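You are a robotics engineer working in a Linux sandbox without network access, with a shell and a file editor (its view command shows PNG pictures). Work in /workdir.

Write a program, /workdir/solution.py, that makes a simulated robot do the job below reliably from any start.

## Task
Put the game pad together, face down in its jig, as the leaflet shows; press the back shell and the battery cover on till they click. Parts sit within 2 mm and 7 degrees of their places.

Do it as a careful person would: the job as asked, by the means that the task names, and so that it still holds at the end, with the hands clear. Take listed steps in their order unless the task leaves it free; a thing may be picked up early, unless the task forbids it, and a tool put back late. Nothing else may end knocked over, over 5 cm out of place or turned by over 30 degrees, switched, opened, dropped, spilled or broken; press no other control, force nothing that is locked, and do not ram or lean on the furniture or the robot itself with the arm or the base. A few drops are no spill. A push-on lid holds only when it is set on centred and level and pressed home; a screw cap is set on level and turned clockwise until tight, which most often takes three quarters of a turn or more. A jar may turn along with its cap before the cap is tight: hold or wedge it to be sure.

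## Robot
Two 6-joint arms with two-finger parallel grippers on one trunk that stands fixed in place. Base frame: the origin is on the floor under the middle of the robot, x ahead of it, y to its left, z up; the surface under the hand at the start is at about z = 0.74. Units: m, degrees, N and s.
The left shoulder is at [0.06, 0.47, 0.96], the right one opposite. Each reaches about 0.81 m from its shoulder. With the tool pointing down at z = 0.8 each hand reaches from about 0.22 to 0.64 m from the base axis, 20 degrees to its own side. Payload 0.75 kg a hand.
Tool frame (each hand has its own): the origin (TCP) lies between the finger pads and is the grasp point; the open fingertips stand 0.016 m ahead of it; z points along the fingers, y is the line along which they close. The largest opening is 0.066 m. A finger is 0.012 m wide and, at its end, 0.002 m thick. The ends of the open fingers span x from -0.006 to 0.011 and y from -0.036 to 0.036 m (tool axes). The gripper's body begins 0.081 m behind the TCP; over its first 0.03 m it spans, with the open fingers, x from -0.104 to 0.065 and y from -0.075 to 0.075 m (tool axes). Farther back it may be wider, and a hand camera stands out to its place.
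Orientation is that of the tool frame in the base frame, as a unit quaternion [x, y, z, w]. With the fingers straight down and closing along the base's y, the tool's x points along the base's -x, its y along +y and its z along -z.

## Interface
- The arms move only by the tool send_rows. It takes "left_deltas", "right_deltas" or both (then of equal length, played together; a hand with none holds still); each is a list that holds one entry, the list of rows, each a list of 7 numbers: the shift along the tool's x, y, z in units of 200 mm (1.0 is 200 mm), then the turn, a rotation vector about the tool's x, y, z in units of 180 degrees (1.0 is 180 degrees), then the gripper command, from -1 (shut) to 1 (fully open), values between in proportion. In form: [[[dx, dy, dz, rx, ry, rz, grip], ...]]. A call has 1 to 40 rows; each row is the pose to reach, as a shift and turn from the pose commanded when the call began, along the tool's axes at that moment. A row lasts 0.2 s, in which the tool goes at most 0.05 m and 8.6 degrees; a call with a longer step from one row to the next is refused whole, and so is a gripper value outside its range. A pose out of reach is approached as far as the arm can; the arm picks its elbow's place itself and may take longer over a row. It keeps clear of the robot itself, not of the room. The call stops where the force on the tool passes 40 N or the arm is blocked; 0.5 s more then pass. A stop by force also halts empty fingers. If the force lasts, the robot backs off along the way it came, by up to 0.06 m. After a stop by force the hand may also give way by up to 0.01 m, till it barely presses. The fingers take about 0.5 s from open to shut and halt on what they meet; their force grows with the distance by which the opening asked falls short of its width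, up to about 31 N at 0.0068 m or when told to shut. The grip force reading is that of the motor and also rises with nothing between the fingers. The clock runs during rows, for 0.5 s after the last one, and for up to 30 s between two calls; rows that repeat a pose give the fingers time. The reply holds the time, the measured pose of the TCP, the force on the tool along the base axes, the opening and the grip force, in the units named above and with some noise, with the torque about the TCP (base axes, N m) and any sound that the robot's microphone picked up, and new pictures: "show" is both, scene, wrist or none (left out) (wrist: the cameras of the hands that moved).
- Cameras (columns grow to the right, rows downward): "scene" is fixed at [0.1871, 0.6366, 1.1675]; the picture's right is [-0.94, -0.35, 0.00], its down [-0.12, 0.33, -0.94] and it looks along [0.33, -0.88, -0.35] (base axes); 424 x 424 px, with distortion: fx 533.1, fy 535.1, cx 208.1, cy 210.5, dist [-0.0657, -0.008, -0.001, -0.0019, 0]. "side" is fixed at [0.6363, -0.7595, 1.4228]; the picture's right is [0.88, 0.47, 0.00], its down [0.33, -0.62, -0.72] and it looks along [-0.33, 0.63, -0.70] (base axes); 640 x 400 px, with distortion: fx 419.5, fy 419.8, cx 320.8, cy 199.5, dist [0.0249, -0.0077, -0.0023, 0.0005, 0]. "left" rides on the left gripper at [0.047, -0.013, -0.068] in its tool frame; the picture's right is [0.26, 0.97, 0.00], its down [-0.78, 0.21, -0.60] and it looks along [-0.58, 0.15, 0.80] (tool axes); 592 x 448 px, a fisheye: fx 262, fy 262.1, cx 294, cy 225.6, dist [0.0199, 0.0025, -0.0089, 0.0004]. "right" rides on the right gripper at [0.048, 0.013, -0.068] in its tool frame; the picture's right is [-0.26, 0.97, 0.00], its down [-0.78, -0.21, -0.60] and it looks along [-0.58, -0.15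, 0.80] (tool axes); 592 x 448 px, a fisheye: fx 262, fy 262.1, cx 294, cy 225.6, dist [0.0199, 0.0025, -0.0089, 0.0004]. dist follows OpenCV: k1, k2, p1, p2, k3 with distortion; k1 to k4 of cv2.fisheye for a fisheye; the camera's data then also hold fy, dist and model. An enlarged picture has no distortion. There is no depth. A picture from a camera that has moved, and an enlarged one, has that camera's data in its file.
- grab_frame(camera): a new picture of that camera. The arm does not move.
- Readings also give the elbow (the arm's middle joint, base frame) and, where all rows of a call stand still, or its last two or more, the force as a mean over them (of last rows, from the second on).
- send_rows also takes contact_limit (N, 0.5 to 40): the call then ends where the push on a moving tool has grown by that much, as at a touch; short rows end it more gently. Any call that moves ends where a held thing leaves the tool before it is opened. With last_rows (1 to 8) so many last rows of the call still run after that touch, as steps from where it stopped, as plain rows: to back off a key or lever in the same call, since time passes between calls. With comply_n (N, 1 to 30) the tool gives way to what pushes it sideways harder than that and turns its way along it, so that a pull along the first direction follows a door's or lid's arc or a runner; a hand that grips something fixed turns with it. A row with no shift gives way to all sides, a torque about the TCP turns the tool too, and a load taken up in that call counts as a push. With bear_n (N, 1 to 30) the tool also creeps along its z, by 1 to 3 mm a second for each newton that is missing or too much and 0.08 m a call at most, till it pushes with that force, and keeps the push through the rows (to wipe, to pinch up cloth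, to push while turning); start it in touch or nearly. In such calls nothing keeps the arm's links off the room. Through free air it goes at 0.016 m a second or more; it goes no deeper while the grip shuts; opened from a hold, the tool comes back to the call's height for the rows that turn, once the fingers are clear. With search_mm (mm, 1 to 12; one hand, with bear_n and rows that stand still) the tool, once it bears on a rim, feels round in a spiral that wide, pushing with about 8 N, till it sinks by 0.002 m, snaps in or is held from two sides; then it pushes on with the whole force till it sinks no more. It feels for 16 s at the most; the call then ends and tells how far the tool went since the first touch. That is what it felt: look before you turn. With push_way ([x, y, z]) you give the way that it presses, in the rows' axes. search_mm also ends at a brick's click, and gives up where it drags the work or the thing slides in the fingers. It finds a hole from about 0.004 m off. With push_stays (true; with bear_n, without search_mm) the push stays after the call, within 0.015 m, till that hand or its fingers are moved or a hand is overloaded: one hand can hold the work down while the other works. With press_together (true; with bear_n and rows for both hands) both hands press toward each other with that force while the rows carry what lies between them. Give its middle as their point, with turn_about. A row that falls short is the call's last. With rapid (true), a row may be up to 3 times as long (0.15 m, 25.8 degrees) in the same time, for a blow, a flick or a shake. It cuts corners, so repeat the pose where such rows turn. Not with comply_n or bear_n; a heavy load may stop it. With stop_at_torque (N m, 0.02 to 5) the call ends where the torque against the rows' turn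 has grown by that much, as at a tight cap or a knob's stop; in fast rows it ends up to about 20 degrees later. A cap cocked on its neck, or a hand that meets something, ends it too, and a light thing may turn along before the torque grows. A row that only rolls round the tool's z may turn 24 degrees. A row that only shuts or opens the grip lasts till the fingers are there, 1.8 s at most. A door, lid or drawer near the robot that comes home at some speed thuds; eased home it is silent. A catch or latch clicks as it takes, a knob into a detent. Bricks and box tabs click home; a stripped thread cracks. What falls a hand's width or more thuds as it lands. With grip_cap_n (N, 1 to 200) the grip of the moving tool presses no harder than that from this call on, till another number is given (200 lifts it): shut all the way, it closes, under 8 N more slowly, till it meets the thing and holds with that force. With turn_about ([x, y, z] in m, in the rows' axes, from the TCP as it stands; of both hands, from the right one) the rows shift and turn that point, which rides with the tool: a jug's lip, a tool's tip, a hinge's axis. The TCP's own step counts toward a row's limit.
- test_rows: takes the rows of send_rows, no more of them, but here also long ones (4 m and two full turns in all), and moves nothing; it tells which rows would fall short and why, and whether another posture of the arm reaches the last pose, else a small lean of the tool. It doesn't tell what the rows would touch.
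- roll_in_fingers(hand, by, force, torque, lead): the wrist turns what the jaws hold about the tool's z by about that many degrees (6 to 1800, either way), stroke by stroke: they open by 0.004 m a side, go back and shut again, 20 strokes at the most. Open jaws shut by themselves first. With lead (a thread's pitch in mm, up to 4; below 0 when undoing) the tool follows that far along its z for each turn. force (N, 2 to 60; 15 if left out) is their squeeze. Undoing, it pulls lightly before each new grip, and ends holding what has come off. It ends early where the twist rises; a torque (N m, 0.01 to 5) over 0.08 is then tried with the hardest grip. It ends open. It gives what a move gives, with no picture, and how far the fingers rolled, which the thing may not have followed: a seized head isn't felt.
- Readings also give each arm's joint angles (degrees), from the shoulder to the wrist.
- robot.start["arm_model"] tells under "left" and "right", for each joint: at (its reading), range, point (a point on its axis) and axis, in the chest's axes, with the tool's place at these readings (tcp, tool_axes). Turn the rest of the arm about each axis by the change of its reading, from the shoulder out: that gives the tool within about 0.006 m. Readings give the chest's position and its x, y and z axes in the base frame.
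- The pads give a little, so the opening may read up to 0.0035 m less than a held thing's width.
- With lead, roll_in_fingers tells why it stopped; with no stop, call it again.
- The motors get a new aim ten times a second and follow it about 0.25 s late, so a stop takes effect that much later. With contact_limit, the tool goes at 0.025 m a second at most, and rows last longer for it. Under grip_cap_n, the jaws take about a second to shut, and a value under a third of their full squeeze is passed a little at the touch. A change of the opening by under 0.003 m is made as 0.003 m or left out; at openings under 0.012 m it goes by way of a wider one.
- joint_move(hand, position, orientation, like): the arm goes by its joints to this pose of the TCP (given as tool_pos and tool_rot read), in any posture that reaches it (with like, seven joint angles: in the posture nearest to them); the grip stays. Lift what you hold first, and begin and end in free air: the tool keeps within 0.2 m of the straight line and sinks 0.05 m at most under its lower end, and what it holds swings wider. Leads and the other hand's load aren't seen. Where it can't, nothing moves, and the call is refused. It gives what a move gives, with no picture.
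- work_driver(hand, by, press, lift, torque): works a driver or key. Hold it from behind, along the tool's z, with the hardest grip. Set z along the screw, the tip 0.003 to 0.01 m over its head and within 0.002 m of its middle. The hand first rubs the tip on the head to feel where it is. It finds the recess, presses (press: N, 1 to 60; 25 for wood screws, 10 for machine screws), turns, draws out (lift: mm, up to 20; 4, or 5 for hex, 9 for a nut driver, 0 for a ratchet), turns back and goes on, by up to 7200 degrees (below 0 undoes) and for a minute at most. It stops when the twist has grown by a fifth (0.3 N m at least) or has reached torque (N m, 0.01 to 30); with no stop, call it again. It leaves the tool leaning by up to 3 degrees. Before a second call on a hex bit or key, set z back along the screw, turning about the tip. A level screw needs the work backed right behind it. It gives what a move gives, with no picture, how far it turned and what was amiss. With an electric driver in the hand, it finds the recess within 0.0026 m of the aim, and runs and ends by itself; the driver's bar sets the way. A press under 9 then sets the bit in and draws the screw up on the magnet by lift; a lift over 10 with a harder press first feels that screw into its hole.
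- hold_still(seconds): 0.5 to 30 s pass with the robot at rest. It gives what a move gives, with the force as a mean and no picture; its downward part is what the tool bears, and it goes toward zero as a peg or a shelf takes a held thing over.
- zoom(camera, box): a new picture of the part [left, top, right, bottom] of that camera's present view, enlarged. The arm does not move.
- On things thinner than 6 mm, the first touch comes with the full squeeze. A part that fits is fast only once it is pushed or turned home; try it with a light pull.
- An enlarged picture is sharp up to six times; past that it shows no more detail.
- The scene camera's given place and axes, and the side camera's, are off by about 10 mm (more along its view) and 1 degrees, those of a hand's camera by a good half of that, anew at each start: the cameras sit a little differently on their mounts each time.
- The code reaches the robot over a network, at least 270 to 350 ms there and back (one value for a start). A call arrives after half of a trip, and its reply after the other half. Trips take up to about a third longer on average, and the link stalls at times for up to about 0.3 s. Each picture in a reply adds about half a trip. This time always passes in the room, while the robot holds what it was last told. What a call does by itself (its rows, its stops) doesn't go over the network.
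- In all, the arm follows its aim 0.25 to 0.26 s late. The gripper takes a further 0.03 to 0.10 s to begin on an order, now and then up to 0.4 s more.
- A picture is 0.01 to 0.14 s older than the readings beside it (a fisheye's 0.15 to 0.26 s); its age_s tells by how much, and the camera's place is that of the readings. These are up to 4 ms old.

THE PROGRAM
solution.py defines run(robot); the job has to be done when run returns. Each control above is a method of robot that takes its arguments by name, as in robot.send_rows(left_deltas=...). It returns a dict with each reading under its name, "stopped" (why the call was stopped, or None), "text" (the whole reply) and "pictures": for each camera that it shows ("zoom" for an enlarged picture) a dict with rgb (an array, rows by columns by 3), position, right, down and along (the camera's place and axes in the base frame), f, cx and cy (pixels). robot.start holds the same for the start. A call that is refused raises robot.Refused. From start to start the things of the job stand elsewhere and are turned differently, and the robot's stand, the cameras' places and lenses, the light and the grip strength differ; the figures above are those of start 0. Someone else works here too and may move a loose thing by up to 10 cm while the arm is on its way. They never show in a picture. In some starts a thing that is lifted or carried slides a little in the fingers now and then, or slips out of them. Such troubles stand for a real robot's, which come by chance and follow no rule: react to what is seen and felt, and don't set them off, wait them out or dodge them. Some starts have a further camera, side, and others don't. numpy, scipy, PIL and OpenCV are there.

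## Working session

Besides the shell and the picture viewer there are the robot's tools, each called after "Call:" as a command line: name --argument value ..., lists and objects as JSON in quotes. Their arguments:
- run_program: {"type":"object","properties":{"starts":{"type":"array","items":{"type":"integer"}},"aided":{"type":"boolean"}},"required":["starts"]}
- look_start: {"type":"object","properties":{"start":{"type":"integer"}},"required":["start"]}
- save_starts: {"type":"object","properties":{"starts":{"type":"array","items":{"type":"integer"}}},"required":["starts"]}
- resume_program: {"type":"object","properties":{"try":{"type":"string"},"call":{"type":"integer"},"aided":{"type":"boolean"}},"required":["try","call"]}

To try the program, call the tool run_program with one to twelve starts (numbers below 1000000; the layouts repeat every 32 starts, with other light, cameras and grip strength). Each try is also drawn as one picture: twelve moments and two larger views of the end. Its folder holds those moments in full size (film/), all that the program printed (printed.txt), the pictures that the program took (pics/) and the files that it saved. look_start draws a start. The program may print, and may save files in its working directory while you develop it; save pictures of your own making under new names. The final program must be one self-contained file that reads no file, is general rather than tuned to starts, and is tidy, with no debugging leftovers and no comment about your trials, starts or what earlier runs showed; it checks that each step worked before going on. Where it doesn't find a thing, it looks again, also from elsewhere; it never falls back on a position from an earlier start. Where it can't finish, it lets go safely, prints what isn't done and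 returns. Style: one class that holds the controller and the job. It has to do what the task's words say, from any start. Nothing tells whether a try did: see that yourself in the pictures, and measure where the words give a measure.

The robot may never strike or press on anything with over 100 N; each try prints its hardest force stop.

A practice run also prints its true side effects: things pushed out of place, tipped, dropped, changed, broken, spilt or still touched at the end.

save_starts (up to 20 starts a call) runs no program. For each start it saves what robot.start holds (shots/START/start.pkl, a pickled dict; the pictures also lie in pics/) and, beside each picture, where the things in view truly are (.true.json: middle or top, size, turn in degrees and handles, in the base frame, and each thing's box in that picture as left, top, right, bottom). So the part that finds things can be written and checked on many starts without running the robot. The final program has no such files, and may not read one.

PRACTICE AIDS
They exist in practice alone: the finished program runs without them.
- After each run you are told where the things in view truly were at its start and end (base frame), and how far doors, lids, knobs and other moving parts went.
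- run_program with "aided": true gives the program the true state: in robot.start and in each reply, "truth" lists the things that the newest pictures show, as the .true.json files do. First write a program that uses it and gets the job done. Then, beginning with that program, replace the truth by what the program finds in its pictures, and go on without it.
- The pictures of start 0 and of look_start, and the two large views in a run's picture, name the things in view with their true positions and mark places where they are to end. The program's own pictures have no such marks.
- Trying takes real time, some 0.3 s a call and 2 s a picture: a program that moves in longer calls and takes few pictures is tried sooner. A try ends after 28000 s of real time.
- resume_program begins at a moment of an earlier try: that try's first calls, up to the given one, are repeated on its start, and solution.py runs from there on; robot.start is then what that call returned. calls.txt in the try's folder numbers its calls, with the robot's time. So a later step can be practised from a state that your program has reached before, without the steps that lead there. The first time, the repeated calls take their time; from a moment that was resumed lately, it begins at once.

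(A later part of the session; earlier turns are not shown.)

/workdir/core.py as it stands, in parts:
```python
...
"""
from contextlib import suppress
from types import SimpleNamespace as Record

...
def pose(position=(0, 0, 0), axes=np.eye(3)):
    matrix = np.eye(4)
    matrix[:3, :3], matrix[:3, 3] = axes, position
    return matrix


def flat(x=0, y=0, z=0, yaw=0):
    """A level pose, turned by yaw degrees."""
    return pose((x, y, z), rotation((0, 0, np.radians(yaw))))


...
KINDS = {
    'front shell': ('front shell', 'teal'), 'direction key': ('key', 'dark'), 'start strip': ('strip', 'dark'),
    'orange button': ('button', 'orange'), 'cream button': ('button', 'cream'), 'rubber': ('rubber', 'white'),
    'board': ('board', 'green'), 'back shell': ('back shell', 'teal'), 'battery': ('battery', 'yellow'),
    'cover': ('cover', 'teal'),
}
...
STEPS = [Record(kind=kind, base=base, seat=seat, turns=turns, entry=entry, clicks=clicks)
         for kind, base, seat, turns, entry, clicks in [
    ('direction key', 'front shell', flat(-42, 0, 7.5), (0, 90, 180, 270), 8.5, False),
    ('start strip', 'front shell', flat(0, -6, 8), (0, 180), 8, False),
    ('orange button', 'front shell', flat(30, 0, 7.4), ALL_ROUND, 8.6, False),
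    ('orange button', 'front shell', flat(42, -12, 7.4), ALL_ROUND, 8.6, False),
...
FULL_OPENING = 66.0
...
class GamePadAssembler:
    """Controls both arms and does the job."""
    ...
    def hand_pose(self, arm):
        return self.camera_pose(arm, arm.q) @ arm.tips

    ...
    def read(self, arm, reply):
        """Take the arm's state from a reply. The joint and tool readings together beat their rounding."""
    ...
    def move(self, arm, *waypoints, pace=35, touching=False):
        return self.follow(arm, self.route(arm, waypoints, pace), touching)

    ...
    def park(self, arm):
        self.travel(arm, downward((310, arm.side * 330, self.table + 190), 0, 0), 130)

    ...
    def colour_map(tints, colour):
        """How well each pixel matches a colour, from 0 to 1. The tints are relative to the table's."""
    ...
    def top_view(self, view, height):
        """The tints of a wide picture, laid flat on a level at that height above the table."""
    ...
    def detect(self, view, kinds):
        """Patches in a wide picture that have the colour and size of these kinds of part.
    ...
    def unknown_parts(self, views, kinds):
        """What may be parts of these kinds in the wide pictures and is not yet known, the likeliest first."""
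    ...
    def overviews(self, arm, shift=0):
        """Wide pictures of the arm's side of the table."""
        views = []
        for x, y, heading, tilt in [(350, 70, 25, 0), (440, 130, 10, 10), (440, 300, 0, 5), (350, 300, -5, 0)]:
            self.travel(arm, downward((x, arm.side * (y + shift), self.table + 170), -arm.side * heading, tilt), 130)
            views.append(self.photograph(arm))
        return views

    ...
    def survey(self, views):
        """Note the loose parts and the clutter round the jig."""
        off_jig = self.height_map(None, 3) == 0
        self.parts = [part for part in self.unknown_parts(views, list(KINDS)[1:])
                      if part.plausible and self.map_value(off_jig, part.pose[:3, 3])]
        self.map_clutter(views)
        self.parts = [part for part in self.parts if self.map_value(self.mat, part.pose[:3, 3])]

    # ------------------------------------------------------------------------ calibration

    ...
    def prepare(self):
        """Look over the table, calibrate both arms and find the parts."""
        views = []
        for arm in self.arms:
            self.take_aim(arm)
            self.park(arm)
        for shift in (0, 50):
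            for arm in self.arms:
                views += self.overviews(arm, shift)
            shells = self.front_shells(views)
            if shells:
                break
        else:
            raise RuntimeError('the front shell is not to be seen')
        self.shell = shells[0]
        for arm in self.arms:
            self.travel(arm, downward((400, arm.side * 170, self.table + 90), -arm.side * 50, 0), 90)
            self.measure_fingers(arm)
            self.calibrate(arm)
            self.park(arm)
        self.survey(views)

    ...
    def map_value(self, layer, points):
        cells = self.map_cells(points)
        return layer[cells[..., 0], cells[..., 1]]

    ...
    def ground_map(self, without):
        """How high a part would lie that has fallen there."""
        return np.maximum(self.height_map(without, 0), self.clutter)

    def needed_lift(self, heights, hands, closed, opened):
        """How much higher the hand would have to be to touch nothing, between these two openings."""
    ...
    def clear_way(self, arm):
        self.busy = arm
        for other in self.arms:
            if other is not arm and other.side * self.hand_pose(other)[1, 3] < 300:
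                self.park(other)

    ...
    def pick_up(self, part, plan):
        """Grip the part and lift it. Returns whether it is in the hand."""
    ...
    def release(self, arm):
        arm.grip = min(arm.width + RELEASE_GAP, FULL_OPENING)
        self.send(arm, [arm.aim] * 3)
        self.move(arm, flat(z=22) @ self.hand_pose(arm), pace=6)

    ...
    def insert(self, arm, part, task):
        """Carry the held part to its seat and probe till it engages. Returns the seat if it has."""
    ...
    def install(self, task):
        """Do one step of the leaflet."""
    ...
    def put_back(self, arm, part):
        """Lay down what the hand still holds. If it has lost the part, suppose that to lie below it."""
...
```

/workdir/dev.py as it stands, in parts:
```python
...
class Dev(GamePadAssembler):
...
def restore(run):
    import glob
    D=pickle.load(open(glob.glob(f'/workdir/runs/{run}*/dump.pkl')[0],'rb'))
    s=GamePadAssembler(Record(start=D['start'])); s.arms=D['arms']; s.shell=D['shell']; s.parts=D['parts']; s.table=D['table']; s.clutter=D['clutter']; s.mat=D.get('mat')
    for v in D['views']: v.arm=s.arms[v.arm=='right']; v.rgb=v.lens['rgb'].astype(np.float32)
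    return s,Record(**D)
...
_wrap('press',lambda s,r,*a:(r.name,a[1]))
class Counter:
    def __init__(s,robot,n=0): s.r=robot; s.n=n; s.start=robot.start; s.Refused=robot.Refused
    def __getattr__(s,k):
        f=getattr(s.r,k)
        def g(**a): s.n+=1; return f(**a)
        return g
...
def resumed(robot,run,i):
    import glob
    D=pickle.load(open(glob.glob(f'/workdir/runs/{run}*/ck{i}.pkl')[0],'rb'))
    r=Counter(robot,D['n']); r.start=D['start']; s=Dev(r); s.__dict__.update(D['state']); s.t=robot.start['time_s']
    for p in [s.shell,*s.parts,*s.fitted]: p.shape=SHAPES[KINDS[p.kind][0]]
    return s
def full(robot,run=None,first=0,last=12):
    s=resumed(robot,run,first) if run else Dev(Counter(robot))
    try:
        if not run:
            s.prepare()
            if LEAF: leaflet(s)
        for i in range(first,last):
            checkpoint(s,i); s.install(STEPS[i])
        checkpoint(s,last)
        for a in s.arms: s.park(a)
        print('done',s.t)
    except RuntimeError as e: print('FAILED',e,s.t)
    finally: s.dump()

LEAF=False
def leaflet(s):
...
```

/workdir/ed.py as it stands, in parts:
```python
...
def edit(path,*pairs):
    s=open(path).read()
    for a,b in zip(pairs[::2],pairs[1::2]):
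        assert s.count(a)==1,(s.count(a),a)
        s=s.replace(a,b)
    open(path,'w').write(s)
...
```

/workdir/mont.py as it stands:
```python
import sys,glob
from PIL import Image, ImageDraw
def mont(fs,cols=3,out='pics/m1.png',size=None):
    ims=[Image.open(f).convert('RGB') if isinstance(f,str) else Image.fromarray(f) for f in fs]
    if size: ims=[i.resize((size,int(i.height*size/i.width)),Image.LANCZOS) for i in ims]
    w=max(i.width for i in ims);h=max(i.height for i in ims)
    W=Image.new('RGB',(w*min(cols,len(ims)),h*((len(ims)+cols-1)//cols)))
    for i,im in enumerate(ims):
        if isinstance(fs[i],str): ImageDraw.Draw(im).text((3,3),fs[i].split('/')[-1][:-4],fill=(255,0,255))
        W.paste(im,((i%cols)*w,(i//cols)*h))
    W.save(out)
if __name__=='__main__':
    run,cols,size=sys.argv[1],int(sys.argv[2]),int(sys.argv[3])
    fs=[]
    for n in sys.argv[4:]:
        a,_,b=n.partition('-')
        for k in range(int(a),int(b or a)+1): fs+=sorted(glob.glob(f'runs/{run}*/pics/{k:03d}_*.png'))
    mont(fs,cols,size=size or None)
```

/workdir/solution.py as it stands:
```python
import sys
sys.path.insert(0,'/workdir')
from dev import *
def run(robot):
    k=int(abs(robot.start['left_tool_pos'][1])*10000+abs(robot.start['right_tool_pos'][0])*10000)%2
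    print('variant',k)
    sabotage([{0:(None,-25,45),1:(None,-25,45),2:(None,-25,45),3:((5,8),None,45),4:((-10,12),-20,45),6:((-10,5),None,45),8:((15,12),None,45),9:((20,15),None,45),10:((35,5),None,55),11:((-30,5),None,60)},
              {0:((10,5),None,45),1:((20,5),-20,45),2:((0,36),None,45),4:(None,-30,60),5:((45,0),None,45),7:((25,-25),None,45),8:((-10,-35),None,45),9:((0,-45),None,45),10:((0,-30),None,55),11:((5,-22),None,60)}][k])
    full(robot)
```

```bash
cd /workdir && sed -n 930,1367p core.py
```

```text
        force, levels, sides = GRIPS[KINDS[kind][0]]
        grips = []
        for level in levels:
            for heading, width, shift in sides:
                for tilt in range(0, 45, 5):
                    ahead = shift - 5 + 0.12 * tilt + 5 * np.cos(np.radians(tilt))
                    hand = flat(yaw=heading) @ downward((ahead, 0, level + 5 * np.sin(np.radians(tilt))), 0, tilt)
                    cost = ((tilt - 10) / 15) ** 2 + (shift / 20) ** 2 + 3 * (level != levels[0]) + 8 * (width < 12)
                    grips.append(Record(hand=hand, width=width, level=level, force=force, cost=cost))
        return grips

    def crowding(self, part, hands, widths, gap, limit):
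        """What speaks against hand poses for want of room; infinite if they need a lift over the limit."""
        widths = np.broadcast_to(widths, hands.shape[:-2])
        costs = np.zeros(widths.shape)
        maps = [self.height_map(part, margin) for margin in (1, 3, 6)] + [self.clutter]
        for width in np.unique(widths):
            chosen = widths == width
            tight, near, wide, tall = (self.needed_lift(heights, hands[chosen], width, min(width + gap, FULL_OPENING)).clip(0)
                                       for heights in maps)
            costs[chosen] = np.where(tight > limit, np.inf, 0.5 * tight + 0.4 * near + 0.15 * wide + 0.3 * (tall - 2).clip(0))
        return costs

    def spare_places(self, part):
        """Poses on the bare table where the part can be laid down to be gripped anew."""
        free = ndimage.distance_transform_edt(self.mat & (self.height_map(part, 0) + self.clutter < 1))
        turns = [0] if part.shape is SHAPES['button'] else ALL_ROUND
        places = [flat(x, y, self.table, yaw) for x in range(270, 500, 20) for y in range(-280, 300, 20)
                  if self.map_value(free, np.array([x, y])) > part.shape.size[1] * 0.7 + 14 for yaw in turns]
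        places = np.array(places).reshape(-1, 4, 4)
        rims = np.einsum('pij,nj->pni', places[:, :3, :3], outline(*part.shape.size[:2], 1, 0)) + places[:, None, :3, 3]
        return places[self.map_value(free, rims).min(1) > 12]

    def seats(self, task):
        return np.array([task.seat @ flat(yaw=turn) for turn in task.turns])

    def plan(self, part, task):
        """The best arm and grip for the part, and a spare place to take it to if it cannot go straight to its seat."""
        if lean(part.pose) > TOPPLED:
            return self.plan_righting(part) if part.shape.size[0] < FULL_OPENING - PICK_GAP else None
        grips = self.grips(part.kind)
        hands, costs, widths, levels = (np.array([getattr(grip, name) for grip in grips]) for name in ('hand', 'cost', 'width', 'level'))
        raised = part.pose[2, 3] > self.table + 4
        picks = flat(z=0 if raised else self.table - part.pose[2, 3]) @ part.pose @ hands
        puts = self.base_of(task).pose @ self.seats(task)[:, None] @ hands
        pick_costs = costs + self.crowding(part, picks, widths, PICK_GAP, 1.5) + 30 * (raised & (levels == 0))
        put_costs = self.crowding(part, puts, widths, RELEASE_GAP, task.entry - 2.5)
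        picking = np.array([pick_costs + self.strain(arm, picks) for arm in self.arms])
        putting = np.array([(put_costs + self.strain(arm, puts)).min(0) for arm in self.arms])
        direct = picking + putting
        arm, grip = np.unravel_index(direct.argmin(), direct.shape)
        best = Record(cost=direct.min(), arm=self.arms[arm], grip=grips[grip], spare=None)
        if best.cost > RELAY_COST:
            places = self.spare_places(part)
            resting = np.array([self.strain(arm, places[:, None] @ hands) for arm in self.arms])
            first = resting + picking[:, None]
            second = resting + np.where(levels < 0, np.inf, costs + putting)[:, None]
            totals = first.min((0, 2), initial=np.inf) + second.min((0, 2), initial=np.inf) + RELAY_COST
            if totals.min(initial=np.inf) < best.cost:
                place = totals.argmin()
                arm, grip = np.unravel_index(first[:, place].argmin(), picking.shape)
                best = Record(cost=totals.min(), arm=self.arms[arm], grip=grips[grip], spare=places[place])
        return best if np.isfinite(best.cost) else None

    def plan_righting(self, part):
        """A plan to turn a toppled part as far toward upright as the wrist allows, and to lay it down so."""
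        shape, force = part.shape, GRIPS[KINDS[part.kind][0]][0]
        width, round_part = shape.size[0], shape.size[0] == shape.size[1]
        axis = np.cross(part.pose[:3, 2], (0, 0, 1)) if round_part else part.pose[:3, 0]
        turns = ALL_ROUND if round_part and lean(part.pose) > 160 else (90, 270)
        centre, tilts = apply(part.pose, np.array([0, 0, 0.65 * shape.size[2]])), range(-35, 50, 5)
        picks = np.array([downward(centre, np.degrees(np.arctan2(axis[1], axis[0])) + turn, tilt) @ flat(z=2)
                          for turn in turns for tilt in tilts])
        lifts = (self.needed_lift(self.height_map(part, 1), picks, width, width + PICK_GAP) + 1).clip(0)
        picks[:, 2, 3] += lifts
        pick_costs = np.where(lifts > 7, np.inf, lifts + self.crowding(part, picks, width, PICK_GAP, 1.5))
        spots = np.unique(self.spare_places(part)[:, :3, 3], axis=0)[::3] + (0, 0, 7)
        puts = np.array([[downward((0, 0, 0), heading, tilt) for heading in range(-150, 180, 30)] for tilt in tilts])
        puts = (np.array([pose(spot) for spot in spots])[:, None] @ puts[:, None]).reshape(len(tilts), -1, 4, 4)
        put_costs = self.crowding(part, puts, width, RELEASE_GAP, 0) + norm(puts[..., :3, 3] - centre, axis=-1) / 200
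        leans = lean(puts[:, :1] @ inv(picks) @ part.pose)
        plans = []
        for arm in self.arms:
            putting = put_costs + self.strain(arm, puts)
            totals = leans / 2 + pick_costs + self.strain(arm, picks) + putting.min(1)[:, None]
            totals[leans > lean(part.pose) - 30] = np.inf
            tilt, pick = np.unravel_index(totals.argmin(), totals.shape)
            grip = Record(hand=inv(part.pose) @ picks[pick], width=width, level=None, force=force)
            place = puts[tilt, putting[tilt].argmin()] @ inv(grip.hand)
            place[2, 3] += self.table - surface(shape, place)[:, 2].min()
            plans.append(Record(cost=totals.min(), arm=arm, grip=grip, spare=place))
        best = min(plans, key=lambda plan: plan.cost)
        return best if np.isfinite(best.cost) else None

    def best_seat(self, arm, part, task):
        """The turn of the seat that suits the part as it sits in the hand, or None if none does."""
        seats = self.seats(task)
        hands = self.base_of(task).pose @ seats @ inv(arm.held)
        costs = self.crowding(part, hands, arm.width, RELEASE_GAP, task.entry - 2) + self.strain(arm, hands, 12)
        return seats[costs.argmin()] if np.isfinite(costs.min()) else None

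    def base_of(self, task):
        return next(part for part in [self.shell, *self.fitted] if part.kind == task.base)

    # ------------------------------------------------------------------------ close looks

    def cross_turn(self, view, placed, obstacles, doubt):
        """By how many degrees to turn the key so that the cross under its disc lies on sharp edges."""
        image = cv2.GaussianBlur(np.sqrt(view.rgb / view.rgb.mean() * 30000), (0, 0), 1.2).mean(2)
        turns, scores = np.arange(-45, 45), []
        for turn in turns:
            points, pixels, normals, _ = self.visible_edges(view, SHAPES['key'], placed @ flat(yaw=turn), obstacles)
            low = points[:, 2] < 7.5
            scores.append(0)
            if low.any():
                levels = self.sample(image, pixels[low, None] + np.c_[-4:5:2] * normals[low, None])
                sharpness = np.abs(levels @ (0, -1, 0, 1, 0)) - np.abs(levels @ (-1, 1, 0, -1, 1))
                scores[-1] = (np.sqrt(sharpness.clip(0, 9)) - 1).sum()
        return turns[np.argmax(scores - np.minimum(np.radians(turns) ** 2 / doubt / 2, 8))]

    def surroundings(self, part, camera):
        """The bodies that may hide a part, with their poses in the camera's frame."""
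        others = [other for other in [self.shell, *self.fitted, *self.parts]
                  if other is not part and norm(other.pose[:3, 3] - part.pose[:3, 3]) < 150]
        obstacles = [(other.shape.solids, inv(camera) @ other.pose, False) for other in others]
        if part is not self.shell:
            obstacles.append(([FLOOR], inv(camera) @ self.shell.pose, False))
        return obstacles

    def close_up(self, arm, part, margin):
        return self.photograph(arm, apply(part.pose, self.corners(part.shape, margin)))

    def sight(self, view, part, guess, doubt, turns=(0,)):
        """Fit a part to a picture. The guess and the result's pose are in the base frame."""
        camera = self.camera_pose(view.arm, view.q)
        obstacles = self.finger_obstacles(view) + self.surroundings(part, camera)
        result = self.fit(view, part.shape, part.colour, inv(camera) @ guess, doubt, obstacles, turns)
        if part.kind == 'direction key' and doubt[5, 5] > np.radians(2.5) ** 2:
            turned = result.pose @ flat(yaw=self.cross_turn(view, result.pose, obstacles, doubt[5, 5]))
            result = self.fit(view, part.shape, part.colour, turned, spread(0.5, 0.5, 0.5, 0.3, 0.5), obstacles)
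        result.pose = camera @ result.pose
        result.good = result.match > GOOD_MATCH and result.tone > 0.4
        return result

    def sight_base(self, view, task):
        """The pose of what a step's part goes onto, as this picture has it."""
        base = self.base_of(task)
        result = self.sight(view, base, base.pose, spread(0.7, 0.7, 0.7, 0.2, 0.25))
        return result.pose if result.match > 0.6 else base.pose

    def sight_held(self, arm, part, margin=5):
        """Look how the part sits in the hand. Returns the picture, or None if the part is not seen there."""
        part.pose = self.hand_pose(arm) @ arm.held
        if not max(arm.width - 9, 6) < arm.opening < arm.width + 3:
            return None
        view = self.close_up(arm, part, margin)
        hand, best = self.hand_pose(arm), None
        for shift, pivot in [(0, 0), (3, 0), (0, 15), (0, -15), (6, 0), (0, 30), (0, -30)]:
            held = step((0, 0, shift, 0, np.radians(pivot), 0)) @ arm.held
            result = self.sight(view, part, hand @ held, carry_spread(spread(1.5, 0.5, 1.5, 2, 2, pitch=4), held))
            if best is None or result.match > best.match + 0.08 and result.support > best.support + 8:
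                best = result
            if best.match > 0.88:
                break
        if best.match > 0.7:
            part.pose, arm.held = best.pose, inv(hand) @ best.pose
            return view

    # ------------------------------------------------------------------------ finding a part

    def easiest_hand(self, point, tilt, arms):
        """The arm and hand pose that reach a point most easily, with about that tilt."""
        options = [(arm, downward(point, heading, leaning), ((leaning - tilt) / 15) ** 2)
                   for arm in arms for heading in range(-90, 91, 15) for leaning in range(0, 45, 5)]
        return min(options, key=lambda option: self.strain(*option[:2]) + option[2])[:2]

    def search_pose(self, view, part):
        """Fit a part that may have fallen and may lie in any way near its supposed place."""
        shape, points = part.shape, surface(part.shape, part.pose)
        place = flat(*(points.min(0) + points.max(0))[:2] / 2, points[:, 2].min(), np.degrees(np.arctan2(*part.pose[1::-1, 0])))
        uneven = self.ground_map(part)[self.footprint(apply(part.pose, self.corners(shape, 8)))].max() > 2
        doubt = spread(4, 4, 4, 10, 12) if uneven else spread(4, 4, 1, 1.5, 12)
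        results = [self.sight(view, part, place @ flat(yaw=yaw) @ posture, carry_spread(doubt, posture))
                   for posture in postures(shape)[:3 if part.kind in TOPPLING else 1]
                   for yaw in range(0, 360, 30 if shape.size[0] < 20 and 45 < lean(posture) < 135 else 90)]
        return max(results, key=lambda result: (result.good, result.support))

    def examine(self, part, task):
        """Go to a part that was seen from afar and find its exact pose. Returns whether it is there."""
        plan = self.plan(part, task) if lean(part.pose) < TOPPLED else None
        arm, hand = (plan.arm, part.pose @ plan.grip.hand) if plan else self.easiest_hand(part.pose[:3, 3], 10, self.arms)
        if not np.isfinite(self.strain(arm, hand)):
            return False
        self.clear_way(arm)
        arm.grip = FULL_OPENING
        lift = self.needed_lift(self.ground_map(part), hand, FULL_OPENING, FULL_OPENING) + 15
        self.travel(arm, flat(z=max(lift, 35 + part.shape.size[0] / 4)) @ hand, 55)
        view = self.close_up(arm, part, 12)
        turns = {'rubber': (0, 90), 'board': (0, 180)}.get(part.kind, (0,))
        result = self.sight(view, part, part.pose, spread(4, 4, 1, 0.4, 45 if part.kind == 'direction key' else 6), turns)
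        if not result.good or result.match < 0.95:
            other = self.search_pose(view, part)
            if (other.good, other.support) > (result.good, 1.1 * result.support + 4):
                result = other
        found = result.good and surface(part.shape, result.pose)[:, 2].min() > self.table - 3
        if found:
            part.pose = result.pose
        return found

    def candidates(self, kind):
        """Where a part of that kind may lie, the likeliest first. It looks round ever more widely."""
        known = [part for part in self.parts if part.kind == kind]
        yield from known[:1]
        yield from self.unknown_parts([self.look_down(self.busy)], [kind])[:2]
        for shift in (0, 50, -40):
            for arm in sorted(self.arms, key=lambda arm: arm is not self.busy):
                self.clear_way(arm)
                yield from self.unknown_parts(self.overviews(arm, shift), [kind])[:3]
            yield from known[1:]
            known = []

    def locate(self, task):
        """Find a loose part for the step, and put it first among the known ones."""
        tried = []
        for part in self.candidates(task.kind):
            self.forget(part)
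            if sum(norm(part.pose[:2, 3] - place) < 10 for place in tried) < 2:
                tried.append(part.pose[:2, 3])
                if self.examine(part, task):
                    self.parts.insert(0, part)
                    return part
        raise RuntimeError(f'no {task.kind} is to be found')

    def forget(self, part):
        self.parts = [other for other in self.parts if other is not part]

    def look_down(self, arm):
        """Rise from where the hand is and take a wide picture."""
        arm.grip = FULL_OPENING
        self.travel(arm, self.easiest_hand((*self.hand_pose(arm)[:2, 3], self.table + 130), 5, [arm])[1], 130)
        return self.photograph(arm)

    # ------------------------------------------------------------------------ handling

    def clear_way(self, arm):
        self.busy = arm
        for other in self.arms:
            if other is not arm and other.side * self.hand_pose(other)[1, 3] < 300:
                self.park(other)

    def align(self, arm, goal, points, across, upright):
        """Nudge the hand until the points that ride with it are where the goal pose has them."""
        carried = apply(inv(goal), points)
        for attempt in range(8):
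            errors = apply(self.hand_pose(arm), carried) - points
            slack = 1 + attempt / 7
            if abs(errors[:, 2].mean()) > upright * slack:
                self.creep(arm, goal, points.mean(0), [SHOULDER, *WRIST])
            elif norm(errors[:, :2], axis=1).max() > across * slack:
                self.creep(arm, goal, points.mean(0), WRIST)
            else:
                break

    def pick_up(self, part, plan):
        """Grip the part and lift it. Returns whether it is in the hand."""
        arm, grip = plan.arm, plan.grip
        self.clear_way(arm)
        arm.grip = min(grip.width + PICK_GAP, FULL_OPENING)
        goal = part.pose @ grip.hand
        self.travel(arm, flat(z=surface(part.shape, part.pose)[:, 2].max() + 4 - lowest_tip(goal)) @ goal, 50)
        result = self.sight(self.close_up(arm, part, 6), part, part.pose, spread(1.5, 1.5, 1, 0.4, 1.5 + 2 * (part.kind == 'direction key')))
        if not result.good:
            return False
        part.pose = result.pose
        goal = part.pose @ grip.hand
        self.move(arm, goal, pace=4)
        self.align(arm, goal, goal[None, :3, 3], 1.0, 0.9)
        if grip.level == 0:
            self.creep(arm, flat(z=-1.5) @ goal, goal[:3, 3] - (0, 0, 1.5), [SHOULDER, *WRIST], touching=True)
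        arm.held, arm.width = inv(self.hand_pose(arm)) @ part.pose, grip.width
        arm.held[1, 3] = inv(grip.hand)[1, 3]
        self.set_grip(arm, 0, grip_cap_n=grip.force)
        self.clicked = False
        self.move(arm, flat(z=15) @ self.hand_pose(arm), pace=6)
        return self.sight_held(arm, part) is not None

    def release(self, arm):
        arm.grip = min(arm.width + RELEASE_GAP, FULL_OPENING)
        self.send(arm, [arm.aim] * 3)
        self.move(arm, flat(z=22) @ self.hand_pose(arm), pace=6)

    def lay_down(self, arm, part, place):
        """Lay the held part on the table, unless it is lost on the way."""
        self.travel(arm, flat(z=8) @ place @ inv(arm.held), 50)
        carried = arm.held
        if self.sight_held(arm, part) is None and arm.opening < max(arm.width - 9, 6):
            return
        if not np.isfinite(self.strain(arm, place @ inv(arm.held), 15)):
            place = place @ inv(carried) @ arm.held
            place[2, 3] += self.table - surface(part.shape, place)[:, 2].min()
        goal = place @ inv(arm.held)
        lift = max(0, self.needed_lift(self.height_map(part, 0), goal, arm.width, arm.width))
        self.move(arm, flat(z=lift - 0.5) @ goal, pace=3, touching=True)
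        part.pose = place
        self.release(arm)

    def insert(self, arm, part, task):
        """Carry the held part to its seat and probe till it engages. Returns the seat if it has."""
        ends = np.array([(side * 0.4 * part.shape.size[0], 0, 0) for side in (1, -1)])
        seat = None
        for attempt in range(16):
            if seat is None:
                seat = self.best_seat(arm, part, task)
                if seat is None:
                    return None
                above = flat(z=task.entry + 7) @ self.base_of(task).pose @ seat @ inv(arm.held)
                self.travel(arm, above, max(45, above[2, 3] - self.table + 14))
            view = self.sight_held(arm, part, 20)
            if view is None:
                return None
            target = self.sight_base(view, task) @ seat
            goal = target @ inv(arm.held)
            lift = max(0, self.needed_lift(self.height_map(part, 0), goal, arm.width, min(arm.width + RELEASE_GAP, FULL_OPENING)))
            if lift > task.entry - 2 or not np.isfinite(self.strain(arm, goal, 15)):
                seat = None
                continue
            mouth, probe = flat(z=task.entry + 2), flat(z=max(lift, task.entry - 3))
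            if norm(difference(self.hand_pose(arm), goal)[3:]) > np.radians(1.5):
                self.move(arm, flat(z=task.entry + 5) @ goal, pace=5)
            self.align(arm, mouth @ goal, apply(mouth @ target, ends), 0.55, 1.0)
            self.creep(arm, probe @ goal, (probe @ target)[:3, 3], [SHOULDER, *WRIST], True, min(2 * attempt, 4))
            height = (inv(target) @ self.hand_pose(arm) @ arm.held)[2, 3]
            if height < task.entry - 1.2:
                if height > lift + 1.5:
                    self.move(arm, flat(z=lift + 0.3) @ goal, pace=2, touching=True)
                self.sight_held(arm, part)
                if apply(inv(target) @ part.pose, ends)[:, 2].max() < task.entry - 1:
                    return seat
            self.move(arm, flat(z=task.entry + 6) @ goal, pace=5)

    def press(self, spot, force=None):
        """Press straight down on a spot with shut fingers: with that force, or else lightly. Returns the arm."""
        arm, hand = self.easiest_hand(spot, 0, self.arms)
        hand = hand @ flat(-3 * min(1, (180 - lean(hand)) / 10))
        if force:
            hand = flat(*(3 * (arm.shoulder - spot) / norm(arm.shoulder - spot))[:2]) @ hand
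        hand = flat(z=spot[2] - lowest_tip(hand)) @ hand
        self.clear_way(arm)
        arm.grip = 0
        self.travel(arm, flat(z=8) @ hand, 60)
        over = flat(z=2.5) @ hand
        self.align(arm, over, over[None, :3, 3], 1.2, 1.2)
        if force:
            down = arm.aim[:3, :3].T @ (0, 0, -1)
            self.send(arm, [arm.aim] * 16, bear_n=force, push_way=down.tolist())
            self.take_aim(arm)
        else:
            self.creep(arm, flat(z=-3) @ hand, hand[:3, 3] - (0, 0, 3), [SHOULDER, *WRIST], touching=True)
        self.move(arm, flat(z=12) @ self.hand_pose(arm), pace=10, touching=True)
        arm.grip = FULL_OPENING
        self.move(arm, flat(z=25) @ hand)
        return arm

    def seating(self, arm, part, task, seat):
        """Look at a part that was let go. Returns its pose relative to the seat, or None if it is not there."""
        view = self.close_up(arm, part, 20)
        target = self.sight_base(view, task) @ seat
        result, other = (self.sight(view, part, guess, spread(0.7, 0.7, 0.8, 2, 1.5)) for guess in (target, part.pose))
        if (other.good, other.support) > (result.good, result.support + 4):
            result = other
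        offset = inv(target) @ result.pose
        if result.match > 0.7 and result.tone > 0.4 and norm(offset[:2, 3]) < 2.5:
            part.pose = result.pose
            return offset

    def settle(self, arm, part, task, seat):
        """Check that the part that was let go lies in its seat, and press it home. Returns whether it is in."""
        spots = np.array(PRESS_SPOTS[KINDS[part.kind][0]], float)
        for attempt in range(6):
            offset = self.seating(arm, part, task, seat)
            if offset is None:
                return False
            rises = (apply(offset, spots) - spots)[:, 2]
            latched = self.clicked or not task.clicks
            if latched and rises.max() < min(1.2 + 0.5 * attempt, 2) and lean(offset) < min(5 + attempt, 7):
                return True
            spot = spots[0 if not latched and rises.max() < rises[0] + 1 else rises.argmax()]
            arm = self.press(apply(part.pose, spot), None if latched else min(20 + 3 * attempt, 30))
        return False

    def bring(self, part, task):
        """Take the part one stage toward its seat. Returns the seat if the part was let go in it."""
        plan = self.plan(part, task)
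        if plan is None:
            raise RuntimeError(f'the {task.kind} lies where it cannot be gripped')
        with suppress(Unreachable):
            if self.pick_up(part, plan):
                if plan.spare is not None:
                    self.lay_down(plan.arm, part, plan.spare)
                elif (seat := self.insert(plan.arm, part, task)) is not None:
                    self.release(plan.arm)
                    return seat
        self.put_back(plan.arm, part)

    def taken_seat(self, part, task):
        """The seat in which the part lies already, or None."""
        for seat in self.seats(task):
            offset = difference(self.base_of(task).pose @ seat, part.pose)
            if norm(offset[:2]) < 2 and offset[2] < task.entry - 1 and norm(offset[3:]) < np.radians(9):
                return seat

    def install(self, task):
        """Do one step of the leaflet."""
        seat = None
        for _ in range(12):
            part = self.locate(task)
            seat = self.taken_seat(part, task) if seat is None else None
            if seat is None:
                seat = self.bring(part, task)
            if seat is not None and self.settle(self.busy, part, task, seat):
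                self.forget(part)
                part.pose = self.base_of(task).pose @ seat
                self.fitted.append(part)
                return
        raise RuntimeError(f'the {task.kind} does not go into its place')

    def put_back(self, arm, part):
        """Lay down what the hand still holds. If it has lost the part, suppose that to lie below it."""
        if arm.grip > 0:
            return
        if arm.opening > 6:
            places = self.spare_places(part)
            hands = places @ inv(arm.held)
            costs = (self.strain(arm, hands, 12) + self.crowding(part, hands, arm.width, RELEASE_GAP, 20)
                     + norm(places[:, :3, 3] - part.pose[:3, 3], axis=1) / 100)
            self.lay_down(arm, part, places[costs.argmin()])
        if arm.grip == 0:
            part.pose[2, 3] = self.table + np.median(self.ground_map(part)[self.footprint(surface(part.shape, part.pose))])
```

```bash
cd /workdir && cat t10.py && ls runs && cat sm.sh lg.sh fm.py
```

```text
from dev import *
from mont import mont
import io
ims=[]
for run in sys.argv[1:]:
    s,D=restore(run); views=D.views[:8]; s.parts=[]; s.fitted=[]; s.mat=None
    s.survey(views)
    print(run,len(s.parts),[(p.kind[:5],*p.pose[:3,3].round().astype(int).tolist()) for p in s.parts if len(s.parts)!=12 and (p.kind in('start strip','direction key','battery','cover') or sum(q.kind==p.kind for q in s.parts)!=(2 if p.kind[:3] in('ora','cre','rub') else 1))], sum(p.pose[2,3]>s.table+4 for p in s.parts))
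    cells = np.moveaxis(np.indices(MAP_SIZE), 0, 2) + MAP_CORNER; acc=np.zeros(MAP_SIZE+(3,)); W=np.zeros(MAP_SIZE)
    for v in views:
        cam=s.camera_pose(v.arm,v.q); P=apply(inv(cam),np.dstack([cells,np.full(MAP_SIZE,s.table)]))
        im=s.sample(v.rgb,s.project(v,P),cv2.BORDER_CONSTANT); w=(im.mean(2)>60)/norm(P,axis=2)**8+1e-30; acc+=im*w[...,None]; W+=w
    im=(acc/W[...,None]).astype(np.uint8)
    for m,c in ((s.clutter>1,(0,255,0)),(s.mat,(255,0,0))):
        cv2.drawContours(im,cv2.findContours(m.astype(np.uint8),cv2.RETR_LIST,cv2.CHAIN_APPROX_NONE)[0],-1,c,2)
    for p in s.parts: cv2.putText(im,p.kind[:5],tuple(int(x) for x in (p.pose[:2,3]-MAP_CORNER)[::-1]),0,.6,(255,0,255),2)
    ims.append(im)
mont(ims[:6],2,size=800)
002_start0
003_start0
004_start0
005_start0
006_start0
007_start0
007_start3
008_start0
009_start0
010_start0
011_start0
012_start0
013_start0
014_start0
014_start2
015_start0
016_start0
017_start0
018_start2
019_start2
020_start2
021_start2
022_start0
022_start1
023_start0
024_start0
025_start0
025_start1
025_start14
025_start8
026_start10
026_start11
026_start12
026_start13
026_start15
026_start2
026_start3
026_start4
026_start5
026_start6
026_start7
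026_start9
for r in runs/$1*; do echo -n "#### $r $(tail -1 $r/printed.txt | cut -c1-100)"; sed -n '/=====/,$p' $r/log.txt | grep -v "stops so far: ., the hardest at .. N'.$" | grep -E "=====|False|TEXT|PRESS|SEARCH_POSE|spare|none|None|SEATING|PROBE" | awk '/=====/{printf " |%s ",substr($4,1,4);r=0;next} /PROBE.*stir/{printf "s";next} /PROBE/{printf "p";next} /heard: snap/{printf "*";next} /PRESS/{printf ($4=="None"?"t":"P");next} /spare/{if(!r)printf "R";r=1;next} /SEATING True/{printf ".";next} {printf " <%s>",substr($0,1,70)}' | tr -s ' '; echo; done
sed -n '/=====/,$p' runs/$1*/log.txt | grep -vE "${2:-  mv|  cr|  drift|fit[0-9]|SET_GRIP [1-9]}" | cut -c1-${3:-150}
import sys,glob
from mont import mont
run,cols,size=sys.argv[1],int(sys.argv[2]),int(sys.argv[3]); fs=[]
for n in sys.argv[4:]:
    a,_,b=n.partition('-')
    for k in range(int(a),int(b or a)+1): fs+=glob.glob(f'runs/{run}*/f/{k:03d}.jpg')
mont(fs,cols,size=size or None)
```

```bash
cd /workdir && python t10.py 026_start6 026_start12 026_start5 && python - <<'E'
from dev import *
s,D=restore('026_start6'); views=D.views[:8]; s.parts=[]; s.fitted=[]; s.mat=None
ps=GamePadAssembler.unknown_parts(s,views,list(KINDS)[1:])
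for p in ps:
    if p.kind in('rubber','board'): print(p.kind,p.pose[:3,3],p.plausible,p.doubt)
print(s.shell.pose[:3,3])
E
ls runs/026_start6; ls runs/026_start6/*.txt
```

```text
026_start6 11 [('direc', 342, 37, 740), ('start', 446, 142, 740), ('cover', 405, 237, 740), ('batte', 573, 47, 740)] 2
026_start12 13 [('cream', 330, -337, 741), ('cream', 372, -52, 741), ('direc', 333, -125, 741), ('cover', 300, -254, 741), ('batte', 372, -271, 741), ('start', 557, -96, 741), ('cream', 409, 46, 741)] 3
026_start5 13 [('direc', 363, -156, 740), ('batte', 353, -1, 740), ('cover', 480, -277, 740), ('start', 599, -126, 740), ('batte', 371, 5, 740)] 3
rubber [517.82 249.17 753.23] True 0.7742124553898422
rubber [520.4  172.85 753.23] True 0.8635051885853648
rubber [ 304.61 -529.77  753.23] False 4.378581865903621
rubber [ 752.63 -340.06  753.23] False 5.786064938033883
board [568.65 208.35 753.23] False 5.989980310625615
rubber [ 401.31 -518.26  753.23] False 6.194250397415537
rubber [ 488.85 -327.19  753.23] False 6.474426960937373
rubber [771.92 -41.63 753.23] False 6.513414805620273
[474.99  -6.29 739.73]
calls.txt
ck0.pkl
ck1.pkl
ck10.pkl
ck11.pkl
ck12.pkl
ck2.pkl
ck3.pkl
ck4.pkl
ck5.pkl
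ck6.pkl
ck7.pkl
ck8.pkl
ck9.pkl
dump.pkl
f
film
film.png
log.txt
pics
printed.txt
solution.py
runs/026_start6/calls.txt
runs/026_start6/log.txt
runs/026_start6/printed.txt
```

View /workdir/pics/m1.png

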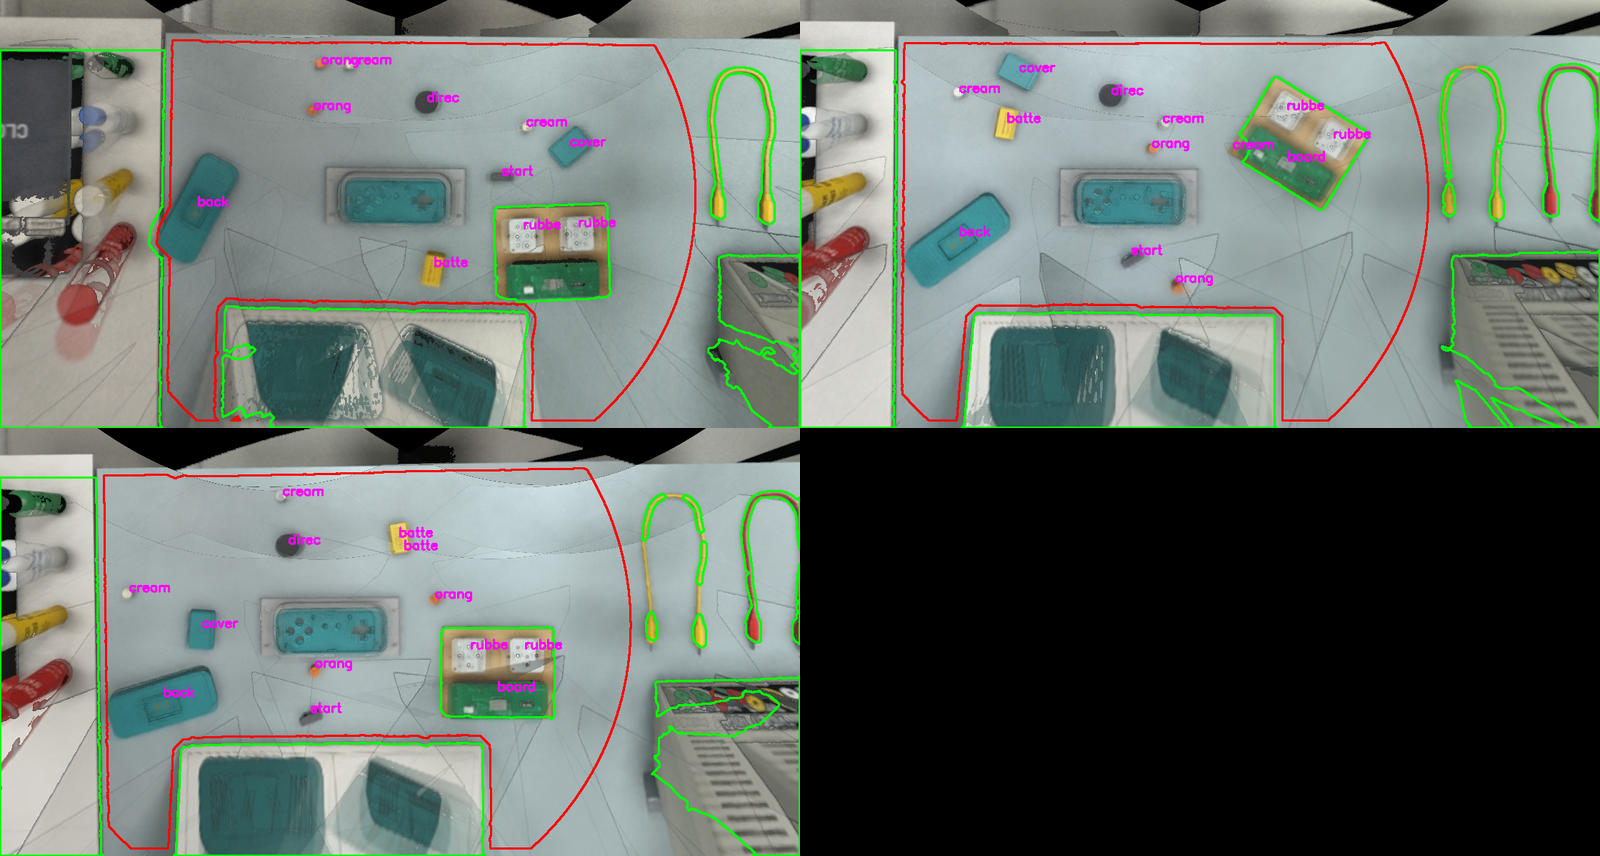

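```bash
cd /workdir && python - <<'E'
from dev import *
from mont import mont
s,D=restore('026_start6'); views=D.views[:8]; s.parts=[]; s.fitted=[]; s.mat=None
ims=[]
for v in views[:4]:
    t=s.top_view(v,8); m=s.colour_map(t,'green')
    sub=t[330:410,690:860]
    ims.append((np.dstack([m]*3)[280:440,660:890]*255).astype(np.uint8))
    print(np.median(t[365:385,720:820].reshape(-1,3),axis=0))
    print([ (p.pose[:3,3],p.doubt) for p in s.detect(v,['board'])])
mont(ims,4,size=400)
E
```

```text
[ 0.02 -0.04 -1.61]
[]
[-0.72 -0.36 -0.81]
[]
[-0.55 -0.3  -0.95]
[]
[-0.72 -0.36 -0.87]
[]
```

View /workdir/pics/m1.png

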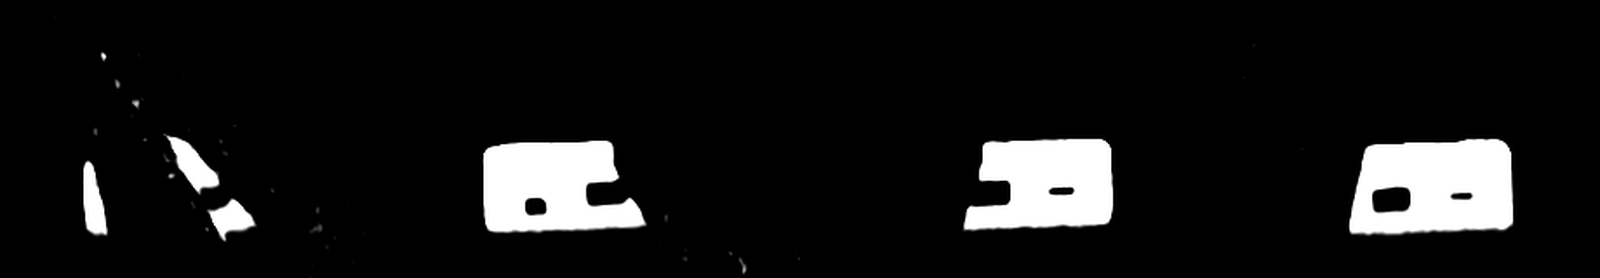

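```bash
cd /workdir && cat ed.py && python - <<'E'
from ed import *
edit('core.py','''        """Note the loose parts and the clutter round the jig."""
        off_jig =''','''        """Note the loose parts and the clutter round the jig. Returns whether all the parts were seen."""
        self.parts, self.mat = [], None
        off_jig =''',
'''        self.parts = [part for part in self.parts if self.map_value(self.mat, part.pose[:3, 3])]
''','''        self.parts = [part for part in self.parts if self.map_value(self.mat, part.pose[:3, 3])]
        return not Counter(task.kind for task in STEPS) - Counter(part.kind for part in self.parts)
''',
'''from contextlib import suppress
''','''from collections import Counter
from contextlib import suppress
''',
'''            self.park(arm)
        self.survey(views)
''','''            self.park(arm)
        if not self.survey(views):
            for arm in self.arms:
                self.clear_way(arm)
                views += self.overviews(arm, -40)
            self.survey(views)
''',
'''        with suppress(Unreachable):
            if self.pick_up(part, plan):''','''        with suppress(Unreachable, self.robot.Refused):
            if self.pick_up(part, plan):''')
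s=open('core.py').read()
i=s.index('    def put_back(self, arm, part):'); pb=s[i:]; s=s[:i].rstrip('\n')+'\n'
j=s.index('    def insert(self, arm, part, task):')
s=s[:j]+pb.rstrip('\n')+'\n\n'+s[j:]
s+='''
    def withdraw(self, arm):
        """Let go of what the hand still holds, close above the ground, and take the hand clear."""
        with suppress(Unreachable, self.robot.Refused):
            if arm.grip == 0 and arm.opening > 6:
                hand = self.hand_pose(arm)
                lift = self.needed_lift(self.ground_map(None), hand, arm.width, arm.width)
                self.move(arm, flat(z=min(0, lift + 10)) @ hand, pace=6, touching=True)
                self.release(arm)
        with suppress(Unreachable, self.robot.Refused):
            arm.grip = FULL_OPENING
            self.park(arm)

    def assemble(self):
        """Do the whole job, or as much of it as can be done."""
        try:
            self.prepare()
            for task in STEPS:
                self.install(task)
            print('The game pad is assembled.')
        except (RuntimeError, self.robot.Refused) as trouble:
            print(f'Stopped, as {trouble}. Not fitted:', ', '.join(task.kind for task in STEPS[len(self.fitted):]))
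        for arm in self.arms:
            self.withdraw(arm)


def run(robot):
    GamePadAssembler(robot).assemble()
'''
open('core.py','w').write(s)
edit('dev.py','class Counter:','class Calls:','r=Counter(robot','r=Calls(robot','Dev(Counter(robot))','Dev(Calls(robot))',
'''        for a in s.arms: s.park(a)
        print('done',s.t)
    except RuntimeError as e: print('FAILED',e,s.t)
''','''        print('done',s.t)
    except RuntimeError as e: print('FAILED',e,s.t)
    else:
        for a in s.arms: s.withdraw(a)
''')
E
cp solution.py sab.py
cat > plain.py <<'E'
import sys
sys.path.insert(0,'/workdir')
from dev import *
def run(robot):
    full(robot)
E
cp plain.py solution.py; python -c "import solution" && cp core.py old/core_027.py
```

```text
import sys
def edit(path,*pairs):
    s=open(path).read()
    for a,b in zip(pairs[::2],pairs[1::2]):
        assert s.count(a)==1,(s.count(a),a)
        s=s.replace(a,b)
    open(path,'w').write(s)
def method(path,name,new):
    import re
    s=open(path).read()
    m=re.search(r'(    @staticmethod\n)?    def '+name+r'\(.*?(?=\n\n    (def |@|# --)|\n\n\n|\Z)',s,re.S)
    assert m,name
    s=s[:m.start()]+new.strip('\n')+s[m.end():]
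    s=s.replace('\n\n\n\n    ','\n\n    ')
    open(path,'w').write(s.rstrip('\n')+'\n')
```

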